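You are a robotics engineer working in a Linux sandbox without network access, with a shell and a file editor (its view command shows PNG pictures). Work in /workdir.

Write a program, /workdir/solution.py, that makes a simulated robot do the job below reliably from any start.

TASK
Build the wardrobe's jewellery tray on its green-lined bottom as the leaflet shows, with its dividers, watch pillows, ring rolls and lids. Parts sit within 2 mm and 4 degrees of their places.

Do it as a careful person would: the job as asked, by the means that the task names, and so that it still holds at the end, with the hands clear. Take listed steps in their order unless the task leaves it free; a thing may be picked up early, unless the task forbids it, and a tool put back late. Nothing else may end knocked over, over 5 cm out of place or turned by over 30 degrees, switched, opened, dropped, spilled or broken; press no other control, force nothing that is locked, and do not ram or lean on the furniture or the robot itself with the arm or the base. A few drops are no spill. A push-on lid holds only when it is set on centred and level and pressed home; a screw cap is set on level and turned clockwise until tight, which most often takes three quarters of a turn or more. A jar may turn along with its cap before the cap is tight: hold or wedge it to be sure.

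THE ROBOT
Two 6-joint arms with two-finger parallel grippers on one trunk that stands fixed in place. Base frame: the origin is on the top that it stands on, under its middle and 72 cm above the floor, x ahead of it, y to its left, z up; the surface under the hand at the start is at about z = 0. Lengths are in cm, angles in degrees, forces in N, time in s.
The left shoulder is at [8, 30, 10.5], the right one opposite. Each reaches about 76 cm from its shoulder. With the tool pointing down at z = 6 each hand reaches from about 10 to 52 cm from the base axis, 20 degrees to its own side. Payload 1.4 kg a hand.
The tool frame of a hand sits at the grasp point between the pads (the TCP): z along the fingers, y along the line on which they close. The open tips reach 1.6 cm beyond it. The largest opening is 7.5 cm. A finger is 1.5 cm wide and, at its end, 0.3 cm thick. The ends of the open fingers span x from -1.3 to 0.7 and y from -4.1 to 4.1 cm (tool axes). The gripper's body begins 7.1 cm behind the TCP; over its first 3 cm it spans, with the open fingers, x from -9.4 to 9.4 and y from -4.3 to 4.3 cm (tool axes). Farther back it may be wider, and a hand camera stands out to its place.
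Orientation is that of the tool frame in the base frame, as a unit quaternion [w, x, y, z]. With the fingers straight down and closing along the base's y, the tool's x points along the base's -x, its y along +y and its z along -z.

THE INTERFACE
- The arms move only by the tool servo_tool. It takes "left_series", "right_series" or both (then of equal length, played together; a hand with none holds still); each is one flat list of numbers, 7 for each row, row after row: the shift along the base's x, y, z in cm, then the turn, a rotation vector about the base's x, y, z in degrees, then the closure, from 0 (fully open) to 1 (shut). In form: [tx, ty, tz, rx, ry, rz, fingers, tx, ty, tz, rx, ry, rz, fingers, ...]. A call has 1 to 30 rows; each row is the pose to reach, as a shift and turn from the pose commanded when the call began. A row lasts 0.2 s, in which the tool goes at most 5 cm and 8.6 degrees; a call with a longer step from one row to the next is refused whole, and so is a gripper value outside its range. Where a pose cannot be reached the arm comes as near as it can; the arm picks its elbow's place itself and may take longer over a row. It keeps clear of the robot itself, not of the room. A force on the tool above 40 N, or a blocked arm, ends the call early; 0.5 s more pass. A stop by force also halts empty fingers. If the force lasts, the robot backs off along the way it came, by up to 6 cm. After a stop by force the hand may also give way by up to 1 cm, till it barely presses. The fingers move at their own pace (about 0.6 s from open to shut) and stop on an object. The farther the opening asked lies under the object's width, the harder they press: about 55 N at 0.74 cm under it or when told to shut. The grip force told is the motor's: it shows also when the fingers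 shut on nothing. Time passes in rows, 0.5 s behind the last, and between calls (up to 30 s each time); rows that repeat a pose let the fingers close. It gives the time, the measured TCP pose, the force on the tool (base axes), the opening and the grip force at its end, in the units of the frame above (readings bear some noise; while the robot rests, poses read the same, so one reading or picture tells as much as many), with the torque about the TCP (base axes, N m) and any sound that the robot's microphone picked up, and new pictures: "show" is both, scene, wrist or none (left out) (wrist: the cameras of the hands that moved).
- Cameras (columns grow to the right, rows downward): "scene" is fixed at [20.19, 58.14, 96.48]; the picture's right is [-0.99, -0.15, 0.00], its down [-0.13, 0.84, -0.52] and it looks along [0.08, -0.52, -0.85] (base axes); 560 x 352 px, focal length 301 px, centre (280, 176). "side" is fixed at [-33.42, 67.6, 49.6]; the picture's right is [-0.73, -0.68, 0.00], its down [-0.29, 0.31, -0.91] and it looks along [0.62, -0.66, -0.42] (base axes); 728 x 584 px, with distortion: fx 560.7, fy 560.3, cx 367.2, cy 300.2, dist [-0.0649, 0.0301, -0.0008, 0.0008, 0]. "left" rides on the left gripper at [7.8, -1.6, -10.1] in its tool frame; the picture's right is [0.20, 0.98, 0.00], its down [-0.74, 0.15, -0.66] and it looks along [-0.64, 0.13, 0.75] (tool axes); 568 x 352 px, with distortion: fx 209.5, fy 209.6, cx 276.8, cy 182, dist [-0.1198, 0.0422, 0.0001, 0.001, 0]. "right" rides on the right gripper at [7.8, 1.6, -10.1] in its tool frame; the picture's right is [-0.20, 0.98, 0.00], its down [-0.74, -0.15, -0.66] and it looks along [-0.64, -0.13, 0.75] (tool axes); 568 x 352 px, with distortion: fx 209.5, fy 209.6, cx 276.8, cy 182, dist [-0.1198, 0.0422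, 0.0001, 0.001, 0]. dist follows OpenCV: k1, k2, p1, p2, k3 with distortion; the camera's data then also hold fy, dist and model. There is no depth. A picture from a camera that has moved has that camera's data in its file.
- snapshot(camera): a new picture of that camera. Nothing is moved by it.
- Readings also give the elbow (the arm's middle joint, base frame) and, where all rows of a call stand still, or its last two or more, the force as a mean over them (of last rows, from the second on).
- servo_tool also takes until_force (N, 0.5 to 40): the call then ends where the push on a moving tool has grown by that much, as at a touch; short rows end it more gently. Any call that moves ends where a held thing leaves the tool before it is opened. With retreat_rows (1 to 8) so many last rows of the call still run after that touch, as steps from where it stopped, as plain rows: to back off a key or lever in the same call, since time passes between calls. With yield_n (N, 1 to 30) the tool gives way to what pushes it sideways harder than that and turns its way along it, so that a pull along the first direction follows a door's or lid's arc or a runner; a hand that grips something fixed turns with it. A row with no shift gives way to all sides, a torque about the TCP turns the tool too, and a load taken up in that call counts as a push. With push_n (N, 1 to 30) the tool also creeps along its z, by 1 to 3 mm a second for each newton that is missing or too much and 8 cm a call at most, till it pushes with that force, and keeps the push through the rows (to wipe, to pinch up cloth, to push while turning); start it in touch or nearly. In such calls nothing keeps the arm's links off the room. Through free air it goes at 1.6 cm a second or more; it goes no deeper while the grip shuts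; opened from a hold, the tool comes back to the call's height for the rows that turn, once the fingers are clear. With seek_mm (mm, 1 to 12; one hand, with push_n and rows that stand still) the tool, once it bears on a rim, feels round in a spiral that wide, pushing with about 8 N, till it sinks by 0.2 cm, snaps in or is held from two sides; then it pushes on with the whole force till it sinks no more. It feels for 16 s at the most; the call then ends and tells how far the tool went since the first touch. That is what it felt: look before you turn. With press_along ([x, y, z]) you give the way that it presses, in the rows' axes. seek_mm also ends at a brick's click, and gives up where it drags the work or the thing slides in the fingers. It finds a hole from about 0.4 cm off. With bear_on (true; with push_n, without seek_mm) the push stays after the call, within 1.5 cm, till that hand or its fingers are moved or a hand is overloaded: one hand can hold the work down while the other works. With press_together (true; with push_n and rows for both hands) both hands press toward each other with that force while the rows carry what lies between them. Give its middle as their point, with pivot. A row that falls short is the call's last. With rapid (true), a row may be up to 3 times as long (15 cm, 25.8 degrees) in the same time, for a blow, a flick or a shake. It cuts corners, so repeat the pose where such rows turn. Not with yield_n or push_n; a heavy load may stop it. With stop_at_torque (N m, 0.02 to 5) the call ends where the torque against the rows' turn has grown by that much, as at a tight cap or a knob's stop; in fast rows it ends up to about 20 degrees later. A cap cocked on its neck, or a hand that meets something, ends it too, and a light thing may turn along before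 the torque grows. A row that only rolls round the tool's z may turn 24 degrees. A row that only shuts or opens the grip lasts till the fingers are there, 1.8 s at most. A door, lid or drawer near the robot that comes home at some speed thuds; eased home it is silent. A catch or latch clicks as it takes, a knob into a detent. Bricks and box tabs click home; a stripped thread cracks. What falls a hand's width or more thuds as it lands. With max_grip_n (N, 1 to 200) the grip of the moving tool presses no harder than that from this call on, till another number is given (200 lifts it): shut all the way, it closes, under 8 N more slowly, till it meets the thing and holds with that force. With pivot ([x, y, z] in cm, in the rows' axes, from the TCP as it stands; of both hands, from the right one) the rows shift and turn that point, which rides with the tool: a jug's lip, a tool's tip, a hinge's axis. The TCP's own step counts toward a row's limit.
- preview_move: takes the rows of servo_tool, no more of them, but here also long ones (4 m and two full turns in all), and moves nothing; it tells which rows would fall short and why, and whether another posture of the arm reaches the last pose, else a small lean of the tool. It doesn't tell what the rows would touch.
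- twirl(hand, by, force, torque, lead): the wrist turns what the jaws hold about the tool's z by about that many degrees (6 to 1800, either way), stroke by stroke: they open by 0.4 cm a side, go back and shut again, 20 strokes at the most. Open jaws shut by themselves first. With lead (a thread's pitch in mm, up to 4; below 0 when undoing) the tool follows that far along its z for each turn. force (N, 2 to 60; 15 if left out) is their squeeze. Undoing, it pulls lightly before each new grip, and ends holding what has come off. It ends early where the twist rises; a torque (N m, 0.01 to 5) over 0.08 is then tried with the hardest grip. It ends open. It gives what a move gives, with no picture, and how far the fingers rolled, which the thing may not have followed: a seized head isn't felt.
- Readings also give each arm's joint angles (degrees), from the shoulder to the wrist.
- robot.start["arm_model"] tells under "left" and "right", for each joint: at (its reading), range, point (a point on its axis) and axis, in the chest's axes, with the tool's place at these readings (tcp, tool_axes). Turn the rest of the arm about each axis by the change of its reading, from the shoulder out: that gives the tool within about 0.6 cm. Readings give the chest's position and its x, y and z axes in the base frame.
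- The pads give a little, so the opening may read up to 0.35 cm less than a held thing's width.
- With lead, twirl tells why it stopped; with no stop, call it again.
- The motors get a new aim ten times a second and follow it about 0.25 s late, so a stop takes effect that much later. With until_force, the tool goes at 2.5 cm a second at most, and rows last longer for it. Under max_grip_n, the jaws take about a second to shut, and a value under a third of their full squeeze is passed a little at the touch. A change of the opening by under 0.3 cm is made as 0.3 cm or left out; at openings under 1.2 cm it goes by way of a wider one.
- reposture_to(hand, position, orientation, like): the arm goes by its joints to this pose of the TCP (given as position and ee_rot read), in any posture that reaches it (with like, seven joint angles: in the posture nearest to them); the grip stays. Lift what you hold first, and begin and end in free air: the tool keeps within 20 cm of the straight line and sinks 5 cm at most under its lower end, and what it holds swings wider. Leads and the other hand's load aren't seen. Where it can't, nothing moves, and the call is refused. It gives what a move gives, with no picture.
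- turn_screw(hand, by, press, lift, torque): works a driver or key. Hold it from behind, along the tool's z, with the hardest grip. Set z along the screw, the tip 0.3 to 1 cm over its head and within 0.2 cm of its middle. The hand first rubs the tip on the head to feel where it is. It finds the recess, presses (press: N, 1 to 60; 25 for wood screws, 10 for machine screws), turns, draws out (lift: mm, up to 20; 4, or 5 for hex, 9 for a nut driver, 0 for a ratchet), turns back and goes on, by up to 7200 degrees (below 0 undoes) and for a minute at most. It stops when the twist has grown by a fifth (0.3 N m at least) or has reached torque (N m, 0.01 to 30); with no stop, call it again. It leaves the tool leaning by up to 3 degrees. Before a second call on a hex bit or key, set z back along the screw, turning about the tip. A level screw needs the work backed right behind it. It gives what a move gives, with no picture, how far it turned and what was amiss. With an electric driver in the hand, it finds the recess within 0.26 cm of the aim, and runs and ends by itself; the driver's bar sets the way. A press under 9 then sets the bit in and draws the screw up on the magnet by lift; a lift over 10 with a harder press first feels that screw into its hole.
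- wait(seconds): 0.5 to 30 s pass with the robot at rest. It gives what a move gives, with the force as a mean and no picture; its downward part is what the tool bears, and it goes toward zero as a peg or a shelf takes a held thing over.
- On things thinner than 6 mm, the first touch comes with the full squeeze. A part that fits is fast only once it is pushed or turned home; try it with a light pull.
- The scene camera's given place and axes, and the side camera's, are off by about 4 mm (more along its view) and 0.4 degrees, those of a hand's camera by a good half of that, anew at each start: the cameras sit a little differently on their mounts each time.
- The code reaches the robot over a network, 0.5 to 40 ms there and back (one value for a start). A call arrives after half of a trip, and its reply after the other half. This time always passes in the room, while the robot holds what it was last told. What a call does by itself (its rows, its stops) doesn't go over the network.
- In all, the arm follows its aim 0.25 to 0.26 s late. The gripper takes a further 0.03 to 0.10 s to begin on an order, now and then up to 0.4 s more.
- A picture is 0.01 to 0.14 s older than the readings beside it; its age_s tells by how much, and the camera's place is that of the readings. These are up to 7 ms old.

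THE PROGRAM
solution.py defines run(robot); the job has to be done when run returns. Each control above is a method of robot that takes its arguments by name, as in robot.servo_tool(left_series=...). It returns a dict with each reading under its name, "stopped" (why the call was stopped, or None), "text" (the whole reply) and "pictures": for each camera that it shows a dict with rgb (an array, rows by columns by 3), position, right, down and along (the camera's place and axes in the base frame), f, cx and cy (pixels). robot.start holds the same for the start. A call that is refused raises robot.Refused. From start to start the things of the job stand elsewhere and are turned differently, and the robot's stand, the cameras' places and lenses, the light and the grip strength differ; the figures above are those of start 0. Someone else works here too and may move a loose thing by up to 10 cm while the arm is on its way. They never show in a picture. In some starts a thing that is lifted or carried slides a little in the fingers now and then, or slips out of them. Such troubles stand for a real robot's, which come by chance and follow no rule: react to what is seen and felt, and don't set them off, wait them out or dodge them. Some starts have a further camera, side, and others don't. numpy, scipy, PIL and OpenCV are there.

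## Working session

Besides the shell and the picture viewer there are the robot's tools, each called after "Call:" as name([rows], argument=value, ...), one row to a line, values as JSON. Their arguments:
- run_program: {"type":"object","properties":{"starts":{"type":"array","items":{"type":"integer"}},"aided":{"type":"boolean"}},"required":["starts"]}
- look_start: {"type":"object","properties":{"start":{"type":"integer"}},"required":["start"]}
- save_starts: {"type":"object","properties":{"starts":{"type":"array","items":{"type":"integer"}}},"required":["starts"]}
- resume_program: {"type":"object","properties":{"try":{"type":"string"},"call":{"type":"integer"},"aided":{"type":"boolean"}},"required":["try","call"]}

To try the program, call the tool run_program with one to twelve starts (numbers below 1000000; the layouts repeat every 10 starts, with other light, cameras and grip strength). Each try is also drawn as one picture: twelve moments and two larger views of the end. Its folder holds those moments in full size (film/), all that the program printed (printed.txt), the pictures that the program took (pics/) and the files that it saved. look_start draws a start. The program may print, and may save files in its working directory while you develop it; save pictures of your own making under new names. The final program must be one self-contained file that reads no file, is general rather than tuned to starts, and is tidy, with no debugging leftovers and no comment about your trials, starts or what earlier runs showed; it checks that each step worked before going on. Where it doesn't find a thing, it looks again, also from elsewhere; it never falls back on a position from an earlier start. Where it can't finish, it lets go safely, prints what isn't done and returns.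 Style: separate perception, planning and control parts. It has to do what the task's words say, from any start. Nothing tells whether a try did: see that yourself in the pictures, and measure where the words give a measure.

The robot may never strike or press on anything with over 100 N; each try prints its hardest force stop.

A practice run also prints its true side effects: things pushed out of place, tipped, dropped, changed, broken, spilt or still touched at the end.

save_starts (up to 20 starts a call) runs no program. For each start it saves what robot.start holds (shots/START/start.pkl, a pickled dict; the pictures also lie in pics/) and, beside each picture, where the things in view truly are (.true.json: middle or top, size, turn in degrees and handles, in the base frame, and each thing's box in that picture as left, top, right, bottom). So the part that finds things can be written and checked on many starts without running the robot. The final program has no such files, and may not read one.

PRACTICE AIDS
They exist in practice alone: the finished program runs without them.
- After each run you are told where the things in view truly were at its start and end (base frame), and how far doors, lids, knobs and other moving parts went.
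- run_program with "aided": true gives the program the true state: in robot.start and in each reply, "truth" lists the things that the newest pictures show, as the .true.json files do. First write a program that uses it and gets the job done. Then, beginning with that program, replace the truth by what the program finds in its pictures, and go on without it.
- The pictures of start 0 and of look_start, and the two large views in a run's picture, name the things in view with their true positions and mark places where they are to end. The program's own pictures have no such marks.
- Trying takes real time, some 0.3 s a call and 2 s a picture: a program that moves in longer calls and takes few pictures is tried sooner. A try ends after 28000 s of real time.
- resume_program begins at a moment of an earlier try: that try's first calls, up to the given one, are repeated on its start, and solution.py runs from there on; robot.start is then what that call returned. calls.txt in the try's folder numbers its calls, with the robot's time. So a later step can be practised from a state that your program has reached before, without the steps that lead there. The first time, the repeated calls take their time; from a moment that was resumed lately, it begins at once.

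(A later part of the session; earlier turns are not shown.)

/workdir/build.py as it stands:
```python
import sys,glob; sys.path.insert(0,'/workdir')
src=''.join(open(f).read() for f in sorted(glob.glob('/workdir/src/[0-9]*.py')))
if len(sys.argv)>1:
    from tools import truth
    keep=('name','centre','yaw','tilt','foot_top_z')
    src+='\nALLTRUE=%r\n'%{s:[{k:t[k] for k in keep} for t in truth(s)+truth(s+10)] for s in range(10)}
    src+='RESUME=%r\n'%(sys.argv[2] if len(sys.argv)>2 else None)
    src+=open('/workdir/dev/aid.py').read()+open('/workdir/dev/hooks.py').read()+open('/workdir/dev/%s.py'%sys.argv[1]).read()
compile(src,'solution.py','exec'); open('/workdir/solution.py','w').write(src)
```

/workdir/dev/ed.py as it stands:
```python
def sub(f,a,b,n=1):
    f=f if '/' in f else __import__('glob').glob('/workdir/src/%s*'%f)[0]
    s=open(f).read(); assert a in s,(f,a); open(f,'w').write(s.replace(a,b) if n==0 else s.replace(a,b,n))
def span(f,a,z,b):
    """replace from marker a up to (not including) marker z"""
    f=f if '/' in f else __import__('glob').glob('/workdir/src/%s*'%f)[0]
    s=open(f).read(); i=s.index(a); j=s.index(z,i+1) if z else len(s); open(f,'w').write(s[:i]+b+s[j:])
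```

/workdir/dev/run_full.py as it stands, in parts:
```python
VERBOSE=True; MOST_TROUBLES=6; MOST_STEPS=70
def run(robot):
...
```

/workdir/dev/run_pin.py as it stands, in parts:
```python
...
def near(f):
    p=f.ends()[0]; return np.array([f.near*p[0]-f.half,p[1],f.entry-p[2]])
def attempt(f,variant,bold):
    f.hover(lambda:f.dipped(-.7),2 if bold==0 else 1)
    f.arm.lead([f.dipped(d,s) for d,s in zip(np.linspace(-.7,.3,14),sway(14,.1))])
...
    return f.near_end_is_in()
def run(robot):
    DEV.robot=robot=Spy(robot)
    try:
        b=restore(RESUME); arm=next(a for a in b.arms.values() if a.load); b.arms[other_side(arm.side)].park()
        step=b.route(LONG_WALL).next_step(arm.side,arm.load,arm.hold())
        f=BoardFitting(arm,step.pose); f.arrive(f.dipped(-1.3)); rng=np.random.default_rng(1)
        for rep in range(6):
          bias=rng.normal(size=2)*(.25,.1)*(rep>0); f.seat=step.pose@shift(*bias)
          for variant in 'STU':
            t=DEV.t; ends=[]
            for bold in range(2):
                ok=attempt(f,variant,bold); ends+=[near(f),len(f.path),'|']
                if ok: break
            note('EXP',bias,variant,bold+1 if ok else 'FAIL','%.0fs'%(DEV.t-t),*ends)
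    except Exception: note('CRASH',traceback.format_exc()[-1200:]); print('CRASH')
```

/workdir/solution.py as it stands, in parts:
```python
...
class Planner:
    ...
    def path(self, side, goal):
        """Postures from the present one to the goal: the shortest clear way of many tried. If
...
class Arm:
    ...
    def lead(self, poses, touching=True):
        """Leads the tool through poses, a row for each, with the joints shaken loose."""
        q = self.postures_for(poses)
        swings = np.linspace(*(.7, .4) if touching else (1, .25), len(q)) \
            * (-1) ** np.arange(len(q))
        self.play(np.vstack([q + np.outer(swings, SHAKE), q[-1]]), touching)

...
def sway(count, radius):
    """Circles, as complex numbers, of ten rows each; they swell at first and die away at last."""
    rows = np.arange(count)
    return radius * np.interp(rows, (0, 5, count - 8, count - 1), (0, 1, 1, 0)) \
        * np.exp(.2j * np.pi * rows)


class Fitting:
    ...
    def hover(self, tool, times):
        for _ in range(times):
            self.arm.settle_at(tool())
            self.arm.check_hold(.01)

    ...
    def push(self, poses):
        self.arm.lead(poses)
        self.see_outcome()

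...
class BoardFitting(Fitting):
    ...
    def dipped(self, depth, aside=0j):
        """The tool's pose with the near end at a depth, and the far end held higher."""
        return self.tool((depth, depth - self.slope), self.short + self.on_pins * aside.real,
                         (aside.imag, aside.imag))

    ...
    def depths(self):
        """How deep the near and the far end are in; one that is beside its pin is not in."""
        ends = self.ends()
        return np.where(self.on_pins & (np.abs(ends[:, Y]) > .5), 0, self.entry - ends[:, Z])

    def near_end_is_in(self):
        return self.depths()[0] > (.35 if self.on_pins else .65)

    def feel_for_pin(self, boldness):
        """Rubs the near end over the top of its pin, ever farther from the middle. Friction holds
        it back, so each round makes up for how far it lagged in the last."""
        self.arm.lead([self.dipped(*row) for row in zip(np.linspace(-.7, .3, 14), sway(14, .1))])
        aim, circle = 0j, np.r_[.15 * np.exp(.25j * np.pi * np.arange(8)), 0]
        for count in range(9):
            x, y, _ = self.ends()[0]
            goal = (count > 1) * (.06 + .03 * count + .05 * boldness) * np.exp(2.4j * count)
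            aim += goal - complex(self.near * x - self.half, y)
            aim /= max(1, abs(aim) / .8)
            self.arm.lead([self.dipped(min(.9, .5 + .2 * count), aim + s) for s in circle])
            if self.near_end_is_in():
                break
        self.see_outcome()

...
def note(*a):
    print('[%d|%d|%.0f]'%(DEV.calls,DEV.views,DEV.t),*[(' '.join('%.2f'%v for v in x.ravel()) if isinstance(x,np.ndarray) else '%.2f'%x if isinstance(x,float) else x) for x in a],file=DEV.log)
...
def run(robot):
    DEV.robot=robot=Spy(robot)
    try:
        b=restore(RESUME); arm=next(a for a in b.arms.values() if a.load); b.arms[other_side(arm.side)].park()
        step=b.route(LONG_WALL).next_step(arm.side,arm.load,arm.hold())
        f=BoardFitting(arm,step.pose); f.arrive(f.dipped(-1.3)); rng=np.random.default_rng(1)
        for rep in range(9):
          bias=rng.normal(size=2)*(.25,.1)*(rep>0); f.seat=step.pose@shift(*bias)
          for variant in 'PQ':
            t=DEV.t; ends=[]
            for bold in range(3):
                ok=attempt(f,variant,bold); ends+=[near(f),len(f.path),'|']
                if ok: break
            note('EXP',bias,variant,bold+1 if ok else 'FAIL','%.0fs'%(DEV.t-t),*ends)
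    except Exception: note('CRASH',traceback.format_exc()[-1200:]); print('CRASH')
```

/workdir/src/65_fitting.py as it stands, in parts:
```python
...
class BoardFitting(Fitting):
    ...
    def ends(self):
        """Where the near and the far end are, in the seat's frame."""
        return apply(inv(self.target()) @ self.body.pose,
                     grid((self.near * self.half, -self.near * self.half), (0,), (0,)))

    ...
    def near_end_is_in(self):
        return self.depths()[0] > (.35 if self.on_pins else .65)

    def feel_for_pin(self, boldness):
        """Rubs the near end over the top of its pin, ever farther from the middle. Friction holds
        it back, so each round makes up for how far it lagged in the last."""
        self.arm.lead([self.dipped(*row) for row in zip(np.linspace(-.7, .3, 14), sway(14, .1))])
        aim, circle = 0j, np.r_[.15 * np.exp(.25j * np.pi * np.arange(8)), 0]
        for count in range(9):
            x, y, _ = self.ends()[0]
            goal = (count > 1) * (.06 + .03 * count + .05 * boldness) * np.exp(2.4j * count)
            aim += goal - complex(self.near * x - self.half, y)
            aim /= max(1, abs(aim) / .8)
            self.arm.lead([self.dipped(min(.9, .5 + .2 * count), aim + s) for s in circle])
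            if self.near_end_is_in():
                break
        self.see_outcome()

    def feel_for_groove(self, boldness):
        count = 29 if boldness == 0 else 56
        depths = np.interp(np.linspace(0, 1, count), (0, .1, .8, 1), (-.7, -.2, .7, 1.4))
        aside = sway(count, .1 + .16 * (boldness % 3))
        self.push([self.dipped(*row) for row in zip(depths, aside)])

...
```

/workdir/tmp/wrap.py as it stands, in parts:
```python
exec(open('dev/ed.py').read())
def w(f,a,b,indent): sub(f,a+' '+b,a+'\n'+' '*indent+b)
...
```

```bash
cd /workdir; grep -l "seek_mm" runs/*/solution.py dev/*.py *.py 2>/dev/null | head; python - <<'E'
s=open('dev/run_pin.py').read()
a=s.index("def attempt"); b=s.index("def run(robot)")
s=s[:a]+'''def attempt(f,variant,bold):
    f.hover(lambda:f.dipped(-.7),2 if bold==0 else 1)
    f.arm.lead([f.dipped(d,s) for d,s in zip(np.linspace(-.7,.3,14),sway(14,.1))])
    f.path=[]; press={'S':.25,'T':.4,'U':.3}[variant]; n=20 if variant=='U' else 14
    p=near(f); centre=-.5*(p[0]+1j*p[1])
    for k in range(10):
        t=k+np.arange(1,n+1)/n; z=(.12+.08*t)*np.exp(2j*np.pi*t+1j*bold)
        depth=near(f)[2]+press
        f.arm.lead([f.dipped(depth,centre+s) for s in 1.25*z.real+.85j*z.imag])
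        f.path.append('%.2f,%.2f,%.2f'%tuple(near(f)))
        if f.depths()[0]>max(.3,p[2]+.25): break
    x,y,d=near(f)
    f.push([f.dipped(d,x+1j*y+s) for d,s in zip(np.linspace(d+press,1,14),sway(14,.12))]); note('    path',variant,bold,*f.path)
    return f.near_end_is_in()
'''+s[b:]
s=s.replace("for variant in 'PQ'","for variant in 'STU'").replace("range(9)","range(6)").replace("for bold in range(3)","for bold in range(2)")
open('dev/run_pin.py','w').write(s)
E
python build.py run_pin /workdir/runs/042_start169/cp/0050.pkl
```

```text
(no output)
```

Call:
resume_program(try="042_start169", call=50, aided=true)

```text
start 169: the program ran to its end; ended at 637 s after 195 calls; force stops 0; side effects: jewel wall1 is still touched; picture: runs/050_start169/film.png
truly, at the start (base frame, cm): lined tray bottom middle [29.0, 20.0, 1.2], turned 10.0 degrees; long tray wall middle [18.8, 54.4, 3.2], turned -86.0 degrees; short tray wall middle [23.7, -7.1, 3.2], turned 158.0 degrees; long divider middle [27.8, 55.1, 2.7], turned -86.0 degrees; short divider middle [20.2, -15.4, 2.7], turned -22.0 degrees; watch pillow middle [44.2, 57.1, 1.9], turned 3.0 degrees; ring roll middle [23.7, -33.7, 1.6], turned -156.0 degrees; cell lid middle [38.7, -2.1, 1.3], turned -90.0 degrees; long tray wall middle [1.6, 49.1, 2.3], turned 73.0 degrees; short tray wall middle [21.9, -11.2, 3.2], turned -22.0 degrees; long divider middle [32.3, 55.4, 2.7], turned -86.0 degrees; short divider middle [18.5, -19.6, 2.7], turned -22.0 degrees; watch pillow middle [49.4, 38.7, 1.9], turned 69.0 degrees; ring roll middle [36.7, -23.7, 1.6], turned 46.0 degrees; cell lid middle [38.6, -12.0, 1.3], turned -92.0 degrees; leaflet middle [56.3, -17.4, 11.8], turned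 -93.0 degrees
truly, at the end (base frame, cm): lined tray bottom middle [28.9, 20.0, 1.2], turned 10.0 degrees; long tray wall middle [30.3, 11.2, 4.1], turned 10.0 degrees; short tray wall middle [23.7, -7.1, 3.2], turned 158.0 degrees; long divider middle [27.8, 55.1, 2.7], turned -86.0 degrees; short divider middle [20.2, -15.4, 2.7], turned -22.0 degrees; watch pillow middle [44.2, 57.1, 1.9], turned 3.0 degrees; ring roll middle [23.7, -33.7, 1.6], turned -156.0 degrees; cell lid middle [38.7, -2.1, 1.3], turned -90.0 degrees; long tray wall middle [1.6, 49.1, 2.3], turned 73.0 degrees; short tray wall middle [21.9, -11.2, 3.2], turned -22.0 degrees; long divider middle [32.2, 55.4, 2.7], turned -86.0 degrees; short divider middle [18.5, -19.6, 2.7], turned -22.0 degrees; watch pillow middle [49.4, 38.7, 1.9], turned 69.0 degrees; ring roll middle [36.7, -23.7, 1.6], turned 46.0 degrees; cell lid middle [38.6, -12.0, 1.3], turned -92.0 degrees; short board holder middle [21.1, -13.3, 1.1], turned -112.0 degrees
```

```bash
cd /workdir; cat runs/050_start169/log.txt | grep -E "EXP|TROUB|CRASH|path" | cut -c1-210 | tail -70
```

```text
[60|28|154]     path S 0 0.02,0.03,0.38
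[60|28|154] EXP 0.00 0.00 S 1 18s -0.06 0.07 0.70 1 |
[70|31|179]     path T 0 -0.07,-0.24,-0.00 -0.02,-0.20,0.02 0.01,-0.02,0.43
[70|31|179] EXP 0.00 0.00 T 1 25s -0.08 0.04 0.72 3 |
[79|34|203]     path U 0 0.05,-0.14,0.05 0.03,-0.03,0.31
[79|34|203] EXP 0.00 0.00 U 1 24s -0.08 0.04 0.76 2 |
[89|37|228]     path S 0 0.10,0.13,0.18 0.06,0.11,0.31 0.11,0.10,0.52
[89|37|228] EXP 0.08 -0.13 S 1 25s 0.01 0.17 0.68 3 |
[103|40|267]     path T 0 -0.06,-0.17,0.08 -0.01,-0.18,0.11 -0.06,-0.13,0.10 -0.04,-0.10,0.07 0.19,-0.31,0.11 0.29,-0.25,0.11 0.09,0.04,0.45
[103|40|267] EXP 0.08 -0.13 T 1 39s -0.05 0.15 0.85 7 |
[112|43|290]     path U 0 0.04,-0.01,0.16 0.04,0.07,0.50
[112|43|290] EXP 0.08 -0.13 U 1 24s -0.05 0.16 0.89 2 |
[121|46|312]     path S 0 0.14,-0.04,0.16 0.18,-0.06,0.37
[121|46|312] EXP 0.23 0.04 S 1 21s 0.07 -0.03 0.58 2 |
[130|49|333]     path T 0 0.14,-0.03,0.27 0.17,-0.07,0.65
[130|49|333] EXP 0.23 0.04 T 1 21s 0.09 -0.02 0.90 2 |
[139|52|356]     path U 0 0.17,-0.01,0.28 0.16,-0.04,0.50
[139|52|356] EXP 0.23 0.04 U 1 24s 0.07 -0.00 0.62 2 |
[156|55|406]     path S 0 0.12,-0.08,-0.07 0.24,-0.07,0.16 0.32,0.07,0.17 0.29,-0.01,0.17 0.40,-0.02,0.19 0.42,0.04,0.19 -0.02,-0.22,0.19 -0.04,-0.17,0.25 -0.01,-0.17,0.24 -0.01,-0.18,0.24
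[171|57|452]     path S 1 -0.07,-0.04,0.19 -0.02,0.02,0.21 -0.07,-0.00,0.19 0.12,0.19,0.20 0.20,0.12,0.20 0.21,0.09,0.20 -0.15,-0.08,0.19 0.00,-0.01,0.22 0.37,0.19,0.24 0.61,0.30,0.24
[171|57|452] EXP -0.13 0.06 S FAIL 96s -0.18 -0.13 0.21 10 | 0.81 0.24 0.20 10 |
[181|60|478]     path T 0 -0.07,-0.09,0.30 -0.05,-0.09,0.32 -0.08,-0.13,0.76
[181|60|478] EXP -0.13 0.06 T 1 26s -0.22 -0.04 0.85 3 |
[190|63|501]     path U 0 -0.01,-0.15,0.29 -0.08,-0.13,0.50
[190|63|501] EXP -0.13 0.06 U 1 24s -0.21 -0.03 0.77 2 |
[201|66|530]     path S 0 0.08,0.04,0.16 0.19,-0.06,0.24 0.17,-0.07,0.29 0.15,-0.08,0.49
[201|66|530] EXP 0.09 0.03 S 1 28s 0.01 -0.01 0.85 4 |
[210|69|551]     path T 0 0.10,-0.00,0.27 0.14,-0.05,0.60
[210|69|551] EXP 0.09 0.03 T 1 21s -0.02 -0.00 0.87 2 |
[219|72|574]     path U 0 0.09,0.03,0.29 0.10,-0.05,0.63
[219|72|574] EXP 0.09 0.03 U 1 24s -0.02 0.01 0.86 2 |
[227|75|592]     path S 0 0.03,-0.07,0.53
[227|75|592] EXP 0.01 0.05 S 1 18s -0.10 -0.02 0.80 1 |
[236|78|613]     path T 0 0.03,-0.07,0.29 0.02,-0.10,0.63
[236|78|613] EXP 0.01 0.05 T 1 21s -0.10 -0.02 0.87 2 |
[245|81|637]     path U 0 0.07,-0.08,0.25 0.02,-0.10,0.36
[245|81|637] EXP 0.01 0.05 U 1 24s -0.10 -0.02 0.78 2 |
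```

```bash
cd /workdir; python - <<'E'
exec(open('dev/ed.py').read())
span('65','    def feel_for_pin(self, boldness):','    def feel_for_groove(self, boldness):','''    def near_end_aside(self):
        x, y, _ = self.ends()[0]
        return complex(self.near * x - self.half, y)

    def feel_for_pin(self, boldness):
        """Rubs the near end over the top of its pin in a spiral until it sinks. It presses only
        lightly, or friction would hold it back."""
        self.arm.lead([self.dipped(*row) for row in zip(np.linspace(-.7, .3, 14), sway(14, .1))])
        middle, sunk = -self.near_end_aside() / 2, np.clip(self.depths()[0] + .25, .3, .55)
        for turns in np.linspace(0, 10, 161)[1:].reshape(10, 16):
            spiral = (.12 + .08 * turns) * np.exp(2j * np.pi * turns + 1j * boldness)
            depth = self.depths()[0] + .35
            self.arm.lead([self.dipped(depth, middle + complex(1.25 * s.real, .85 * s.imag))
                           for s in spiral])
            if self.depths()[0] > sunk:
                break
        aside = self.near_end_aside() + sway(14, .12)
        self.push([self.dipped(*row) for row in zip(np.linspace(depth, 1, 14), aside)])

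''')
sub('65',"(.35 if self.on_pins else .65)","(.4 if self.on_pins else .65)")
E
sed -n 100,165p src/65_fitting.py; sed -i 's/MOST_TROUBLES=6/MOST_TROUBLES=10/' dev/run_full.py; python build.py run_full; cat dev/sum.sh
```

```text
        return self.tool((depth, depth - self.slope), self.short + self.on_pins * aside.real,
                         (aside.imag, aside.imag))

    def ends(self):
        """Where the near and the far end are, in the seat's frame."""
        return apply(inv(self.target()) @ self.body.pose,
                     grid((self.near * self.half, -self.near * self.half), (0,), (0,)))

    def depths(self):
        """How deep the near and the far end are in; one that is beside its pin is not in."""
        ends = self.ends()
        return np.where(self.on_pins & (np.abs(ends[:, Y]) > .5), 0, self.entry - ends[:, Z])

    def near_end_is_in(self):
        return self.depths()[0] > (.4 if self.on_pins else .65)

    def near_end_aside(self):
        x, y, _ = self.ends()[0]
        return complex(self.near * x - self.half, y)

    def feel_for_pin(self, boldness):
        """Rubs the near end over the top of its pin in a spiral until it sinks. It presses only
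        lightly, or friction would hold it back."""
        self.arm.lead([self.dipped(*row) for row in zip(np.linspace(-.7, .3, 14), sway(14, .1))])
        middle, sunk = -self.near_end_aside() / 2, np.clip(self.depths()[0] + .25, .3, .55)
        for turns in np.linspace(0, 10, 161)[1:].reshape(10, 16):
            spiral = (.12 + .08 * turns) * np.exp(2j * np.pi * turns + 1j * boldness)
            depth = self.depths()[0] + .35
            self.arm.lead([self.dipped(depth, middle + complex(1.25 * s.real, .85 * s.imag))
                           for s in spiral])
            if self.depths()[0] > sunk:
                break
        aside = self.near_end_aside() + sway(14, .12)
        self.push([self.dipped(*row) for row in zip(np.linspace(depth, 1, 14), aside)])

    def feel_for_groove(self, boldness):
        count = 29 if boldness == 0 else 56
        depths = np.interp(np.linspace(0, 1, count), (0, .1, .8, 1), (-.7, -.2, .7, 1.4))
        aside = sway(count, .1 + .16 * (boldness % 3))
        self.push([self.dipped(*row) for row in zip(depths, aside)])

    def start_near_end(self, boldness):
        self.hover(lambda: self.dipped(-.7), 2)
        (self.feel_for_pin if self.on_pins else self.feel_for_groove)(boldness)
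        return self.near_end_is_in()

    def start_far_end(self, boldness):
        """In grooves the near end is kept against the back of its own, for the far end to clear."""
        if not self.near_end_is_in():
            self.repeat(self.start_near_end, 5)
        stages = (0, 6, 33, 72, 85) if boldness else (0, 6, 33, 42, 55)
        rows, back = range(stages[-1] + 1), .3 + .1 * boldness
        depths = np.interp(rows, stages, (-.6, -.3, .6, 1, 1.3 if self.on_pins else 1.9))
        aside = sway(len(rows), .22 + .2 * boldness)
        along = np.interp(rows, stages, (self.short, back, back, 0, 0)) \
            + np.interp(depths, (.6, 1), (0, .7)) * aside.real
        self.push([self.tool((max(d, .8 if self.on_pins else 1), d), a * (not self.on_pins), (0, s))
                   for d, a, s in zip(depths, along, aside.imag)])
        if not self.on_pins and np.subtract(*self.depths()) > .35:
            self.note_far_end_on_rim()
        return self.depths().min() > (.4 if self.on_pins else 1.2)

    def note_far_end_on_rim(self):
        """A far end that lags lies on the rim, and has swung the board in the pads, which the
        camera hardly shows."""
        self.tracker.unsettle(self.body, 1, slide=.05)
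#!/bin/bash
# sum.sh batch : one summary per run
for d in /workdir/runs/$1*; do echo "== $(basename $d) $(grep -E 'UNDONE|END' $d/log.txt | tr '\n' ' ' | cut -c1-160)"; grep -E "TROUBLE|CRASH|CRAFT|ASIDE|PULL |PASS|RIM|AGAIN|REPLY" $d/log.txt | sed 's/^\[\([0-9]*\)|\([0-9]*\)|[0-9]*\] */\1|\2 /' | cut -c1-110 | head -${2:-14} | tr '\n' ';'; echo; grep PLACED $d/log.txt | tail -1 | grep -oE "[a-z]+ [0-9.]+ E\([^)]*\)" | tr '\n' ' '; done
```

Call:
run_program(starts=[166,169,170,171,172,173,174,175,177,178], aided=true)

```text
start 166: the program ran to its end; ended at 1273 s after 535 calls; force stops 0; side effects: none; picture: runs/051_start166/film.png
truly, at the start (base frame, cm): lined tray bottom middle [33.1, 22.5, 1.2], turned -90.0 degrees; long tray wall middle [4.0, 63.7, 0.6], turned -107.0 degrees; short tray wall middle [18.2, -0.2, 3.2], turned -162.0 degrees; long divider middle [17.1, 53.4, 2.7], turned -113.0 degrees; short divider middle [20.9, -8.8, 2.7], turned 18.0 degrees; watch pillow middle [51.7, 55.1, 1.9], turned 94.0 degrees; ring roll middle [7.6, 14.4, 1.6], turned -151.0 degrees; cell lid middle [44.7, 2.5, 1.3], turned -92.0 degrees; long tray wall middle [13.0, 55.2, 3.2], turned 67.0 degrees; short tray wall middle [19.6, -4.5, 3.2], turned 18.0 degrees; long divider middle [21.3, 51.7, 2.7], turned -113.0 degrees; short divider middle [22.3, -13.1, 2.7], turned 18.0 degrees; watch pillow middle [49.8, 42.2, 1.9], turned 2.0 degrees; ring roll middle [40.4, -23.4, 1.6], turned -69.0 degrees; cell lid middle [36.0, -8.7, 1.3], turned -77.0 degrees; short board holder middle [20.2, -6.7, 1.1], turned -72.0 degrees
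truly, at the end (base frame, cm): lined tray bottom middle [33.1, 22.5, 1.2], turned -90.0 degrees; long tray wall middle [42.0, 22.5, 3.5], turned 90.0 degrees; short tray wall middle [33.1, 34.9, 3.5], turned 180.0 degrees; long divider middle [36.0, 22.5, 3.0], turned 90.0 degrees; short divider middle [33.1, 26.8, 3.0], turned 180.0 degrees; watch pillow middle [33.1, 30.8, 3.1], turned 90.0 degrees; ring roll middle [31.9, 22.6, 2.8], turned -90.0 degrees; cell lid middle [38.9, 22.6, 5.5], turned -90.0 degrees; long tray wall middle [24.2, 22.6, 3.5], turned -90.0 degrees; short tray wall middle [33.1, 10.2, 3.5], turned 0.0 degrees; long divider middle [30.2, 22.6, 3.0], turned 90.0 degrees; short divider middle [33.1, 18.4, 3.0], turned 180.0 degrees; watch pillow middle [33.0, 14.4, 3.1], turned -90.0 degrees; ring roll middle [34.4, 22.6, 2.8], turned 90.0 degrees; cell lid middle [27.3, 22.6, 5.5], turned 90.0 degrees; long board holder middle [15.1, 54.3, 1.1], turned -113.0 degrees
Trouble: the ring roll is not where it was.
undone [] troubles 1

start 169: the program ran to its end; ended at 1263 s after 544 calls; force stops 0; side effects: none; picture: runs/051_start169/film.png
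truly, at the start (base frame, cm): lined tray bottom middle [29.0, 20.0, 1.2], turned 10.0 degrees; long tray wall middle [18.8, 54.4, 3.2], turned -86.0 degrees; short tray wall middle [23.7, -7.1, 3.2], turned 158.0 degrees; long divider middle [27.8, 55.1, 2.7], turned -86.0 degrees; short divider middle [20.2, -15.4, 2.7], turned -22.0 degrees; watch pillow middle [44.2, 57.1, 1.9], turned 3.0 degrees; ring roll middle [23.7, -33.7, 1.6], turned -156.0 degrees; cell lid middle [38.7, -2.1, 1.3], turned -90.0 degrees; long tray wall middle [1.6, 49.1, 2.3], turned 73.0 degrees; short tray wall middle [21.9, -11.2, 3.2], turned -22.0 degrees; long divider middle [32.3, 55.4, 2.7], turned -86.0 degrees; short divider middle [18.5, -19.6, 2.7], turned -22.0 degrees; watch pillow middle [49.4, 38.7, 1.9], turned 69.0 degrees; ring roll middle [36.7, -23.7, 1.6], turned 46.0 degrees; cell lid middle [38.6, -12.0, 1.3], turned -92.0 degrees; leaflet middle [56.3, -17.4, 11.8], turned -93.0 degrees
truly, at the end (base frame, cm): lined tray bottom middle [29.0, 20.0, 1.2], turned 10.0 degrees; long tray wall middle [30.5, 11.2, 3.5], turned 10.0 degrees; short tray wall middle [41.1, 22.2, 3.5], turned 100.0 degrees; long divider middle [29.5, 17.1, 3.0], turned -169.0 degrees; short divider middle [24.8, 19.2, 3.0], turned -80.0 degrees; watch pillow middle [36.9, 21.5, 3.1], turned 10.0 degrees; ring roll middle [28.7, 21.3, 2.8], turned 11.0 degrees; cell lid middle [27.9, 25.7, 5.5], turned -170.0 degrees; long tray wall middle [27.3, 28.7, 3.5], turned -170.0 degrees; short tray wall middle [16.7, 17.7, 3.5], turned -80.0 degrees; long divider middle [28.4, 22.8, 3.0], turned -169.0 degrees; short divider middle [33.1, 20.8, 3.0], turned -80.0 degrees; watch pillow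 middle [20.8, 18.4, 3.1], turned 11.0 degrees; ring roll middle [29.2, 18.7, 2.8], turned -170.0 degrees; cell lid middle [29.9, 14.3, 5.5], turned 11.0 degrees; long board holder middle [25.5, 54.9, 1.1], turned -86.0 degrees
truly, parts that move: brown sample box right lid wing turns from 90 (shut) to 0 (open) degrees: 0 at the start, 0 to 0 on the way, 0 at the end
undone [] troubles 0

start 170: the program ran to its end; ended at 1236 s after 512 calls; force stops 0; side effects: none; picture: runs/051_start170/film.png
truly, at the start (base frame, cm): lined tray bottom middle [24.9, -1.6, 1.2], turned -160.0 degrees; long tray wall middle [22.2, 34.3, 3.2], turned -83.0 degrees; short tray wall middle [27.6, -24.2, 3.2], turned -179.0 degrees; long divider middle [31.1, 35.4, 2.7], turned -83.0 degrees; short divider middle [27.7, -33.2, 2.7], turned 1.0 degrees; watch pillow middle [55.3, 31.2, 1.9], turned -100.0 degrees; ring roll middle [29.1, -53.5, 1.6], turned -97.0 degrees; cell lid middle [42.7, -24.0, 1.3], turned -95.0 degrees; long tray wall middle [26.6, 34.9, 3.2], turned 97.0 degrees; short tray wall middle [27.6, -28.7, 3.2], turned 1.0 degrees; long divider middle [35.6, 36.0, 2.7], turned -83.0 degrees; short divider middle [27.7, -37.7, 2.7], turned 1.0 degrees; watch pillow middle [53.1, 7.4, 1.9], turned 46.0 degrees; ring roll middle [34.7, -51.8, 1.6], turned -85.0 degrees; cell lid middle [41.3, -45.9, 1.3], turned 100.0 degrees; long board holder middle [28.9, 35.1, 1.1], turned -83.0 degrees
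truly, at the end (base frame, cm): lined tray bottom middle [24.7, -1.6, 1.2], turned -159.0 degrees; long tray wall middle [21.6, 6.8, 3.5], turned -159.0 degrees; short tray wall middle [13.1, -5.9, 3.5], turned -69.0 degrees; long divider middle [25.7, -4.2, 3.0], turned -159.0 degrees; short divider middle [20.8, -3.0, 3.0], turned 111.0 degrees; watch pillow middle [17.1, -4.3, 3.1], turned 21.0 degrees; ring roll middle [25.2, -2.7, 2.8], turned 21.0 degrees; cell lid middle [26.7, -7.0, 5.5], turned -159.0 degrees; long tray wall middle [27.9, -9.9, 3.5], turned 21.0 degrees; short tray wall middle [36.3, 2.8, 3.5], turned 111.0 degrees; long divider middle [23.7, 1.2, 3.0], turned -159.0 degrees; short divider middle [28.6, 0.0, 3.0], turned 111.0 degrees; watch pillow middle [32.4, 1.4, 3.1], turned 20.0 degrees; ring roll middle [24.2, -0.3, 2.8], turned 21.0 degrees; cell lid middle [22.6, 3.8, 5.5], turned -159.0 degrees; long board holder middle [28.9, 35.1, 1.1], turned -83.0 degrees
Trouble: a long wall does not sit in its place.
undone [] troubles 1

start 171: the program ran to its end; ended at 1165 s after 473 calls; force stops 0; side effects: none; picture: runs/051_start171/film.png
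truly, at the start (base frame, cm): lined tray bottom middle [32.5, -9.0, 1.2], turned -176.0 degrees; long tray wall middle [24.7, 20.0, 3.2], turned -97.0 degrees; short tray wall middle [30.7, -38.5, 3.2], turned 177.0 degrees; long divider middle [33.6, 18.9, 2.7], turned -97.0 degrees; short divider middle [30.3, -47.5, 2.7], turned -3.0 degrees; watch pillow middle [59.2, 19.2, 1.9], turned 81.0 degrees; ring roll middle [12.1, -47.8, 1.6], turned -161.0 degrees; cell lid middle [45.0, -41.1, 1.3], turned -83.0 degrees; long tray wall middle [12.0, 5.3, 2.3], turned 72.0 degrees; short tray wall middle [30.5, -43.0, 3.2], turned -3.0 degrees; long divider middle [38.1, 18.3, 2.7], turned -97.0 degrees; short divider middle [30.1, -52.0, 2.7], turned -3.0 degrees; watch pillow middle [57.3, 7.8, 1.9], turned -148.0 degrees; ring roll middle [13.1, -59.1, 1.6], turned -105.0 degrees; cell lid middle [25.4, -68.8, 1.3], turned 177.0 degrees; long board holder middle [31.4, 19.1, 1.1], turned -97.0 degrees
truly, at the end (base frame, cm): lined tray bottom middle [32.5, -9.0, 1.2], turned -176.0 degrees; long tray wall middle [33.1, -17.9, 3.5], turned 4.0 degrees; short tray wall middle [20.1, -9.9, 3.5], turned -86.0 degrees; long divider middle [32.3, -6.2, 3.0], turned 4.0 degrees; short divider middle [28.3, -9.4, 3.0], turned 94.0 degrees; watch pillow middle [40.8, -8.5, 3.1], turned 4.0 degrees; ring roll middle [32.5, -10.3, 2.8], turned 4.0 degrees; cell lid middle [32.9, -14.8, 5.5], turned 4.0 degrees; long tray wall middle [31.9, -0.2, 3.5], turned -176.0 degrees; short tray wall middle [44.9, -8.2, 3.5], turned 94.0 degrees; long divider middle [32.7, -12.0, 3.0], turned 4.0 degrees; short divider middle [36.7, -8.8, 3.0], turned 94.0 degrees; watch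 pillow middle [24.3, -9.7, 3.1], turned -176.0 degrees; ring roll middle [32.3, -7.8, 2.8], turned 4.0 degrees; cell lid middle [32.1, -3.2, 5.5], turned -176.0 degrees; short board holder middle [30.4, -45.1, 1.1], turned -93.0 degrees
undone [] troubles 0

start 172: the program ran to its end; ended at 1136 s after 467 calls; force stops 0; side effects: none; picture: runs/051_start172/film.png
truly, at the start (base frame, cm): lined tray bottom middle [31.7, 13.2, 1.2], turned -93.0 degrees; long tray wall middle [15.1, 46.5, 2.3], turned -77.0 degrees; short tray wall middle [26.5, -7.1, 3.2], turned 180.0 degrees; long divider middle [36.6, 50.1, 2.7], turned -89.0 degrees; short divider middle [26.5, -16.1, 2.7], turned 0.0 degrees; watch pillow middle [62.9, 34.3, 1.9], turned 74.0 degrees; ring roll middle [12.5, 10.3, 1.6], turned -11.0 degrees; cell lid middle [55.6, 21.5, 1.3], turned -67.0 degrees; long tray wall middle [32.1, 50.0, 3.2], turned 91.0 degrees; short tray wall middle [26.5, -11.6, 3.2], turned 0.0 degrees; long divider middle [41.1, 50.2, 2.7], turned -89.0 degrees; short divider middle [26.5, -20.6, 2.7], turned 0.0 degrees; watch pillow middle [47.8, 32.7, 1.9], turned -19.0 degrees; ring roll middle [20.8, -29.8, 1.6], turned -95.0 degrees; cell lid middle [57.0, 9.9, 1.3], turned 91.0 degrees; long board holder middle [34.4, 50.0, 1.1], turned -89.0 degrees
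truly, at the end (base frame, cm): lined tray bottom middle [31.7, 13.2, 1.2], turned -93.0 degrees; long tray wall middle [40.6, 12.7, 3.5], turned 87.0 degrees; short tray wall middle [32.4, 25.6, 3.5], turned 177.0 degrees; long divider middle [28.8, 13.4, 3.0], turned 87.0 degrees; short divider middle [31.9, 17.4, 3.0], turned 177.0 degrees; watch pillow middle [31.1, 5.0, 3.1], turned 86.0 degrees; ring roll middle [30.4, 13.2, 2.8], turned -93.0 degrees; cell lid middle [37.5, 12.8, 5.5], turned -94.0 degrees; long tray wall middle [22.8, 13.7, 3.5], turned -93.0 degrees; short tray wall middle [30.9, 0.8, 3.5], turned -3.0 degrees; long divider middle [34.6, 13.0, 3.0], turned 87.0 degrees; short divider middle [31.4, 9.0, 3.0], turned -3.0 degrees; watch pillow middle [32.1, 21.5, 3.1], turned 87.0 degrees; ring roll middle [33.0, 13.2, 2.8], turned -93.0 degrees; cell lid middle [25.8, 13.5, 5.5], turned 87.0 degrees; long board holder middle [34.3, 50.0, 1.1], turned -89.0 degrees
truly, parts that move: brown sample box right back ear turns from 90 (shut) to 0 (open) degrees: 0 at the start, 0 to 0 on the way, 0 at the end
undone [] troubles 0

start 173: the program ran to its end; ended at 1053 s after 444 calls; force stops 0; side effects: none; picture: runs/051_start173/film.png
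truly, at the start (base frame, cm): lined tray bottom middle [28.9, -22.8, 1.2], turned -91.0 degrees; long tray wall middle [55.6, 9.7, 2.3], turned -87.0 degrees; short tray wall middle [22.4, -45.0, 3.2], turned -171.0 degrees; long divider middle [19.7, 9.1, 2.7], turned -102.0 degrees; short divider middle [23.8, -53.9, 2.7], turned 9.0 degrees; watch pillow middle [41.3, 14.2, 1.9], turned 116.0 degrees; ring roll middle [3.1, -48.2, 1.6], turned -49.0 degrees; cell lid middle [47.7, -25.2, 1.3], turned 75.0 degrees; long tray wall middle [15.3, 10.1, 3.2], turned 78.0 degrees; short tray wall middle [23.1, -49.5, 3.2], turned 9.0 degrees; long divider middle [24.1, 8.2, 2.7], turned -102.0 degrees; short divider middle [24.5, -58.3, 2.7], turned 9.0 degrees; watch pillow middle [4.6, -10.7, 1.9], turned 170.0 degrees; ring roll middle [24.2, -71.1, 1.6], turned -33.0 degrees; cell lid middle [37.6, -45.4, 1.3], turned -86.0 degrees; short board holder middle [23.5, -51.7, 1.1], turned -81.0 degrees
truly, at the end (base frame, cm): lined tray bottom middle [28.9, -22.8, 1.2], turned -91.0 degrees; long tray wall middle [20.0, -22.7, 3.5], turned -91.0 degrees; short tray wall middle [29.0, -10.4, 3.5], turned 179.0 degrees; long divider middle [31.8, -22.9, 3.0], turned -91.0 degrees; short divider middle [28.9, -27.0, 3.0], turned -1.0 degrees; watch pillow middle [28.9, -31.1, 3.1], turned -91.0 degrees; ring roll middle [30.2, -22.8, 2.8], turned 89.0 degrees; cell lid middle [23.2, -22.7, 5.5], turned 90.0 degrees; long tray wall middle [37.8, -23.0, 3.5], turned 89.0 degrees; short tray wall middle [28.8, -35.2, 3.5], turned -1.0 degrees; long divider middle [26.0, -22.8, 3.0], turned -91.0 degrees; short divider middle [28.9, -18.6, 3.0], turned -1.0 degrees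; watch pillow middle [29.0, -14.7, 3.1], turned -91.0 degrees; ring roll middle [27.6, -22.8, 2.8], turned 89.0 degrees; cell lid middle [34.7, -22.9, 5.5], turned 90.0 degrees; short board holder middle [23.4, -51.5, 1.1], turned -81.0 degrees
undone [] troubles 0

start 174: the program ran to its end; ended at 1161 s after 503 calls; force stops 0; side effects: none; picture: runs/051_start174/film.png
truly, at the start (base frame, cm): lined tray bottom middle [48.2, 24.6, 1.2], turned -169.0 degrees; long tray wall middle [14.0, 55.0, 3.2], turned -85.0 degrees; short tray wall middle [30.7, 2.2, 3.2], turned 176.0 degrees; long divider middle [23.0, 55.7, 2.7], turned -85.0 degrees; short divider middle [30.0, -6.7, 2.7], turned -4.0 degrees; watch pillow middle [37.9, 64.1, 1.9], turned 127.0 degrees; ring roll middle [28.4, -19.5, 1.6], turned 148.0 degrees; cell lid middle [14.1, 1.4, 1.3], turned 105.0 degrees; long tray wall middle [18.5, 55.3, 3.2], turned 95.0 degrees; short tray wall middle [30.3, -2.2, 3.2], turned -4.0 degrees; long divider middle [27.5, 56.1, 2.7], turned -85.0 degrees; short divider middle [29.7, -11.2, 2.7], turned -4.0 degrees; watch pillow middle [15.2, 19.8, 1.9], turned 97.0 degrees; ring roll middle [31.5, -27.4, 1.6], turned 20.0 degrees; cell lid middle [42.8, -10.1, 1.3], turned -93.0 degrees; leaflet middle [59.9, -10.0, 11.8], turned -90.0 degrees
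truly, at the end (base frame, cm): lined tray bottom middle [39.8, 24.1, 1.2], turned -171.0 degrees; long tray wall middle [38.3, 32.9, 3.5], turned -171.0 degrees; short tray wall middle [52.0, 26.1, 3.5], turned 99.0 degrees; long divider middle [39.3, 26.9, 3.0], turned -171.0 degrees; short divider middle [35.6, 23.4, 3.0], turned -81.0 degrees; watch pillow middle [31.6, 22.6, 3.1], turned -171.0 degrees; ring roll middle [39.6, 25.4, 2.8], turned -171.0 degrees; cell lid middle [38.8, 29.8, 5.5], turned -171.0 degrees; long tray wall middle [41.2, 15.3, 3.5], turned 9.0 degrees; short tray wall middle [27.5, 22.0, 3.5], turned -81.0 degrees; long divider middle [40.3, 21.2, 3.0], turned -171.0 degrees; short divider middle [43.9, 24.7, 3.0], turned -81.0 degrees; watch pillow middle [47.9, 25.3, 3.1], turned -170.0 degrees; ring roll middle [40.1, 22.9, 2.8], turned -170.0 degrees; cell lid middle [40.8, 18.4, 5.5], turned 9.0 degrees; long board holder middle [20.7, 55.5, 1.1], turned -85.0 degrees
undone [] troubles 0

start 175: the program ran to its end; ended at 1170 s after 500 calls; force stops 0; side effects: none; picture: runs/051_start175/film.png
truly, at the start (base frame, cm): lined tray bottom middle [31.9, 22.5, 1.2], turned -91.0 degrees; long tray wall middle [22.3, 54.4, 3.2], turned -87.0 degrees; short tray wall middle [36.0, -2.6, 3.2], turned 154.0 degrees; long divider middle [31.2, 54.9, 2.7], turned -87.0 degrees; short divider middle [32.0, -10.7, 2.7], turned -26.0 degrees; watch pillow middle [56.2, 55.5, 1.9], turned -123.0 degrees; ring roll middle [16.1, 16.5, 1.6], turned -71.0 degrees; cell lid middle [54.0, 25.8, 1.3], turned 145.0 degrees; long tray wall middle [5.8, 53.2, 2.3], turned 45.0 degrees; short tray wall middle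 [34.0, -6.6, 3.2], turned -26.0 degrees; long divider middle [35.7, 55.1, 2.7], turned -87.0 degrees; short divider middle [30.1, -14.7, 2.7], turned -26.0 degrees; watch pillow middle [53.5, 35.9, 1.9], turned -76.0 degrees; ring roll middle [21.2, -26.4, 1.6], turned 171.0 degrees; cell lid middle [41.5, -28.6, 1.3], turned 71.0 degrees; short board holder middle [33.0, -8.6, 1.1], turned -116.0 degrees
truly, at the end (base frame, cm): lined tray bottom middle [32.0, 22.5, 1.2], turned -91.0 degrees; long tray wall middle [40.9, 22.3, 3.5], turned 89.0 degrees; short tray wall middle [32.1, 34.9, 3.5], turned 179.0 degrees; long divider middle [34.8, 22.4, 3.0], turned 89.0 degrees; short divider middle [32.0, 26.7, 3.0], turned -1.0 degrees; watch pillow middle [31.7, 14.2, 3.1], turned 89.0 degrees; ring roll middle [30.7, 22.6, 2.8], turned -91.0 degrees; cell lid middle [26.2, 22.5, 5.5], turned 89.0 degrees; long tray wall middle [23.1, 22.6, 3.5], turned -91.0 degrees; short tray wall middle [31.8, 10.0, 3.5], turned -1.0 degrees; long divider middle [29.0, 22.5, 3.0], turned 89.0 degrees; short divider middle [31.9, 18.3, 3.0], turned -1.0 degrees; watch pillow middle [32.1, 30.6, 3.1], turned -91.0 degrees; ring roll middle [33.3, 22.5, 2.8], turned 89.0 degrees; cell lid middle [37.8, 22.4, 5.5], turned -91.0 degrees; long board holder middle [28.9, 54.7, 1.1], turned -87.0 degrees
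undone [] troubles 0

start 177: the program ran to its end; ended at 1238 s after 531 calls; force stops 0; side effects: none; picture: runs/051_start177/film.png
truly, at the start (base frame, cm): lined tray bottom middle [40.6, 27.2, 1.2], turned 5.0 degrees; long tray wall middle [24.4, 55.3, 3.2], turned -91.0 degrees; short tray wall middle [30.1, 2.6, 3.2], turned -177.0 degrees; long divider middle [33.4, 55.2, 2.7], turned -91.0 degrees; short divider middle [30.5, -6.4, 2.7], turned 3.0 degrees; watch pillow middle [47.4, 43.9, 1.9], turned -162.0 degrees; ring roll middle [12.5, 7.3, 1.6], turned -129.0 degrees; cell lid middle [43.5, 3.0, 1.3], turned -90.0 degrees; long tray wall middle [4.4, 46.9, 2.3], turned 143.0 degrees; short tray wall middle [30.3, -1.9, 3.2], turned 3.0 degrees; long divider middle [37.9, 55.1, 2.7], turned -91.0 degrees; short divider middle [30.7, -10.9, 2.7], turned 3.0 degrees; watch pillow middle [57.0, 56.4, 1.9], turned -31.0 degrees; ring roll middle [28.3, -30.1, 1.6], turned -122.0 degrees; cell lid middle [34.6, -21.2, 1.3], turned -179.0 degrees; long board holder middle [31.2, 55.2, 1.1], turned -91.0 degrees
truly, at the end (base frame, cm): lined tray bottom middle [38.2, 25.6, 1.2], turned 7.0 degrees; long tray wall middle [37.2, 34.4, 3.5], turned -173.0 degrees; short tray wall middle [25.9, 24.2, 3.5], turned -84.0 degrees; long divider middle [37.9, 28.5, 3.0], turned -174.0 degrees; short divider middle [34.0, 25.1, 3.0], turned -83.0 degrees; watch pillow middle [30.1, 24.7, 3.1], turned -174.0 degrees; ring roll middle [38.1, 26.8, 2.8], turned 7.0 degrees; cell lid middle [37.5, 31.4, 5.5], turned -174.0 degrees; long tray wall middle [39.2, 16.7, 3.5], turned 7.0 degrees; short tray wall middle [50.6,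 27.0, 3.5], turned 97.0 degrees; long divider middle [38.5, 22.7, 3.0], turned -174.0 degrees; short divider middle [42.4, 26.0, 3.0], turned -83.0 degrees; watch pillow middle [46.4, 26.6, 3.1], turned 7.0 degrees; ring roll middle [38.4, 24.3, 2.8], turned 7.0 degrees; cell lid middle [38.8, 19.9, 5.5], turned -173.0 degrees; long board holder middle [31.0, 55.2, 1.1], turned -91.0 degrees
undone [] troubles 0

start 178: the program ran to its end; ended at 1588 s after 654 calls; force stops 0; side effects: none; picture: runs/051_start178/film.png
truly, at the start (base frame, cm): lined tray bottom middle [26.5, 22.7, 1.2], turned 86.0 degrees; long tray wall middle [8.7, 52.5, 2.3], turned 55.0 degrees; short tray wall middle [25.9, 2.3, 3.2], turned -176.0 degrees; long divider middle [31.0, 56.9, 2.7], turned -98.0 degrees; short divider middle [26.4, -6.7, 2.7], turned 4.0 degrees; watch pillow middle [43.2, 55.2, 1.9], turned -92.0 degrees; ring roll middle [30.9, -23.0, 1.6], turned -39.0 degrees; cell lid middle [43.5, 3.0, 1.3], turned -90.0 degrees; long tray wall middle [53.4, 37.3, 2.3], turned 96.0 degrees; short tray wall middle [26.2, -2.2, 3.2], turned 4.0 degrees; long divider middle [35.4, 56.2, 2.7], turned -98.0 degrees; short divider middle [26.7, -11.2, 2.7], turned 4.0 degrees; watch pillow middle [60.9, 51.3, 1.9], turned -114.0 degrees; ring roll middle [41.9, -28.8, 1.6], turned -38.0 degrees; cell lid middle [43.4, -10.5, 1.3], turned -96.0 degrees; long board holder middle [28.7, 57.2, 1.1], turned -98.0 degrees
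truly, at the end (base frame, cm): lined tray bottom middle [26.5, 22.7, 1.2], turned 86.0 degrees; long tray wall middle [35.4, 22.1, 3.5], turned 86.0 degrees; short tray wall middle [27.4, 35.1, 3.5], turned 176.0 degrees; long divider middle [23.6, 22.9, 3.0], turned -94.0 degrees; short divider middle [26.2, 18.5, 3.0], turned -4.0 degrees; watch pillow middle [25.9, 14.5, 3.1], turned 85.0 degrees; ring roll middle [27.8, 22.7, 2.8], turned 86.0 degrees; cell lid middle [32.3, 22.3, 5.5], turned -94.0 degrees; long tray wall middle [17.6, 23.4, 3.5], turned -94.0 degrees; short tray wall middle [25.6, 10.4, 3.5], turned -4.0 degrees; long divider middle [29.4, 22.5, 3.0], turned 86.0 degrees; short divider middle [26.8, 26.9, 3.0], turned 176.0 degrees; watch pillow middle [27.2, 30.8, 3.1], turned 86.0 degrees; ring roll middle [25.3, 22.9, 2.8], turned 86.0 degrees; cell lid middle [20.7, 23.2, 5.5], turned -94.0 degrees; long board holder middle [30.1, 56.8, 1.1], turned -97.0 degrees
truly, parts that move: brown sample box right back ear turns from 90 (shut) to 0 (open) degrees: 0 at the start, 0 to 0 on the way, 0 at the end
Trouble: the left arm was stopped: stopped in row 7 (left hand): the held thing left the tool; the commanded pose is now the measured one.
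Trouble: the left arm was stopped: stopped in row 8 (left hand): the held thing left the tool; the commanded pose is now the measured one.
Trouble: the long divider is not where it was.
undone [] troubles 3
```

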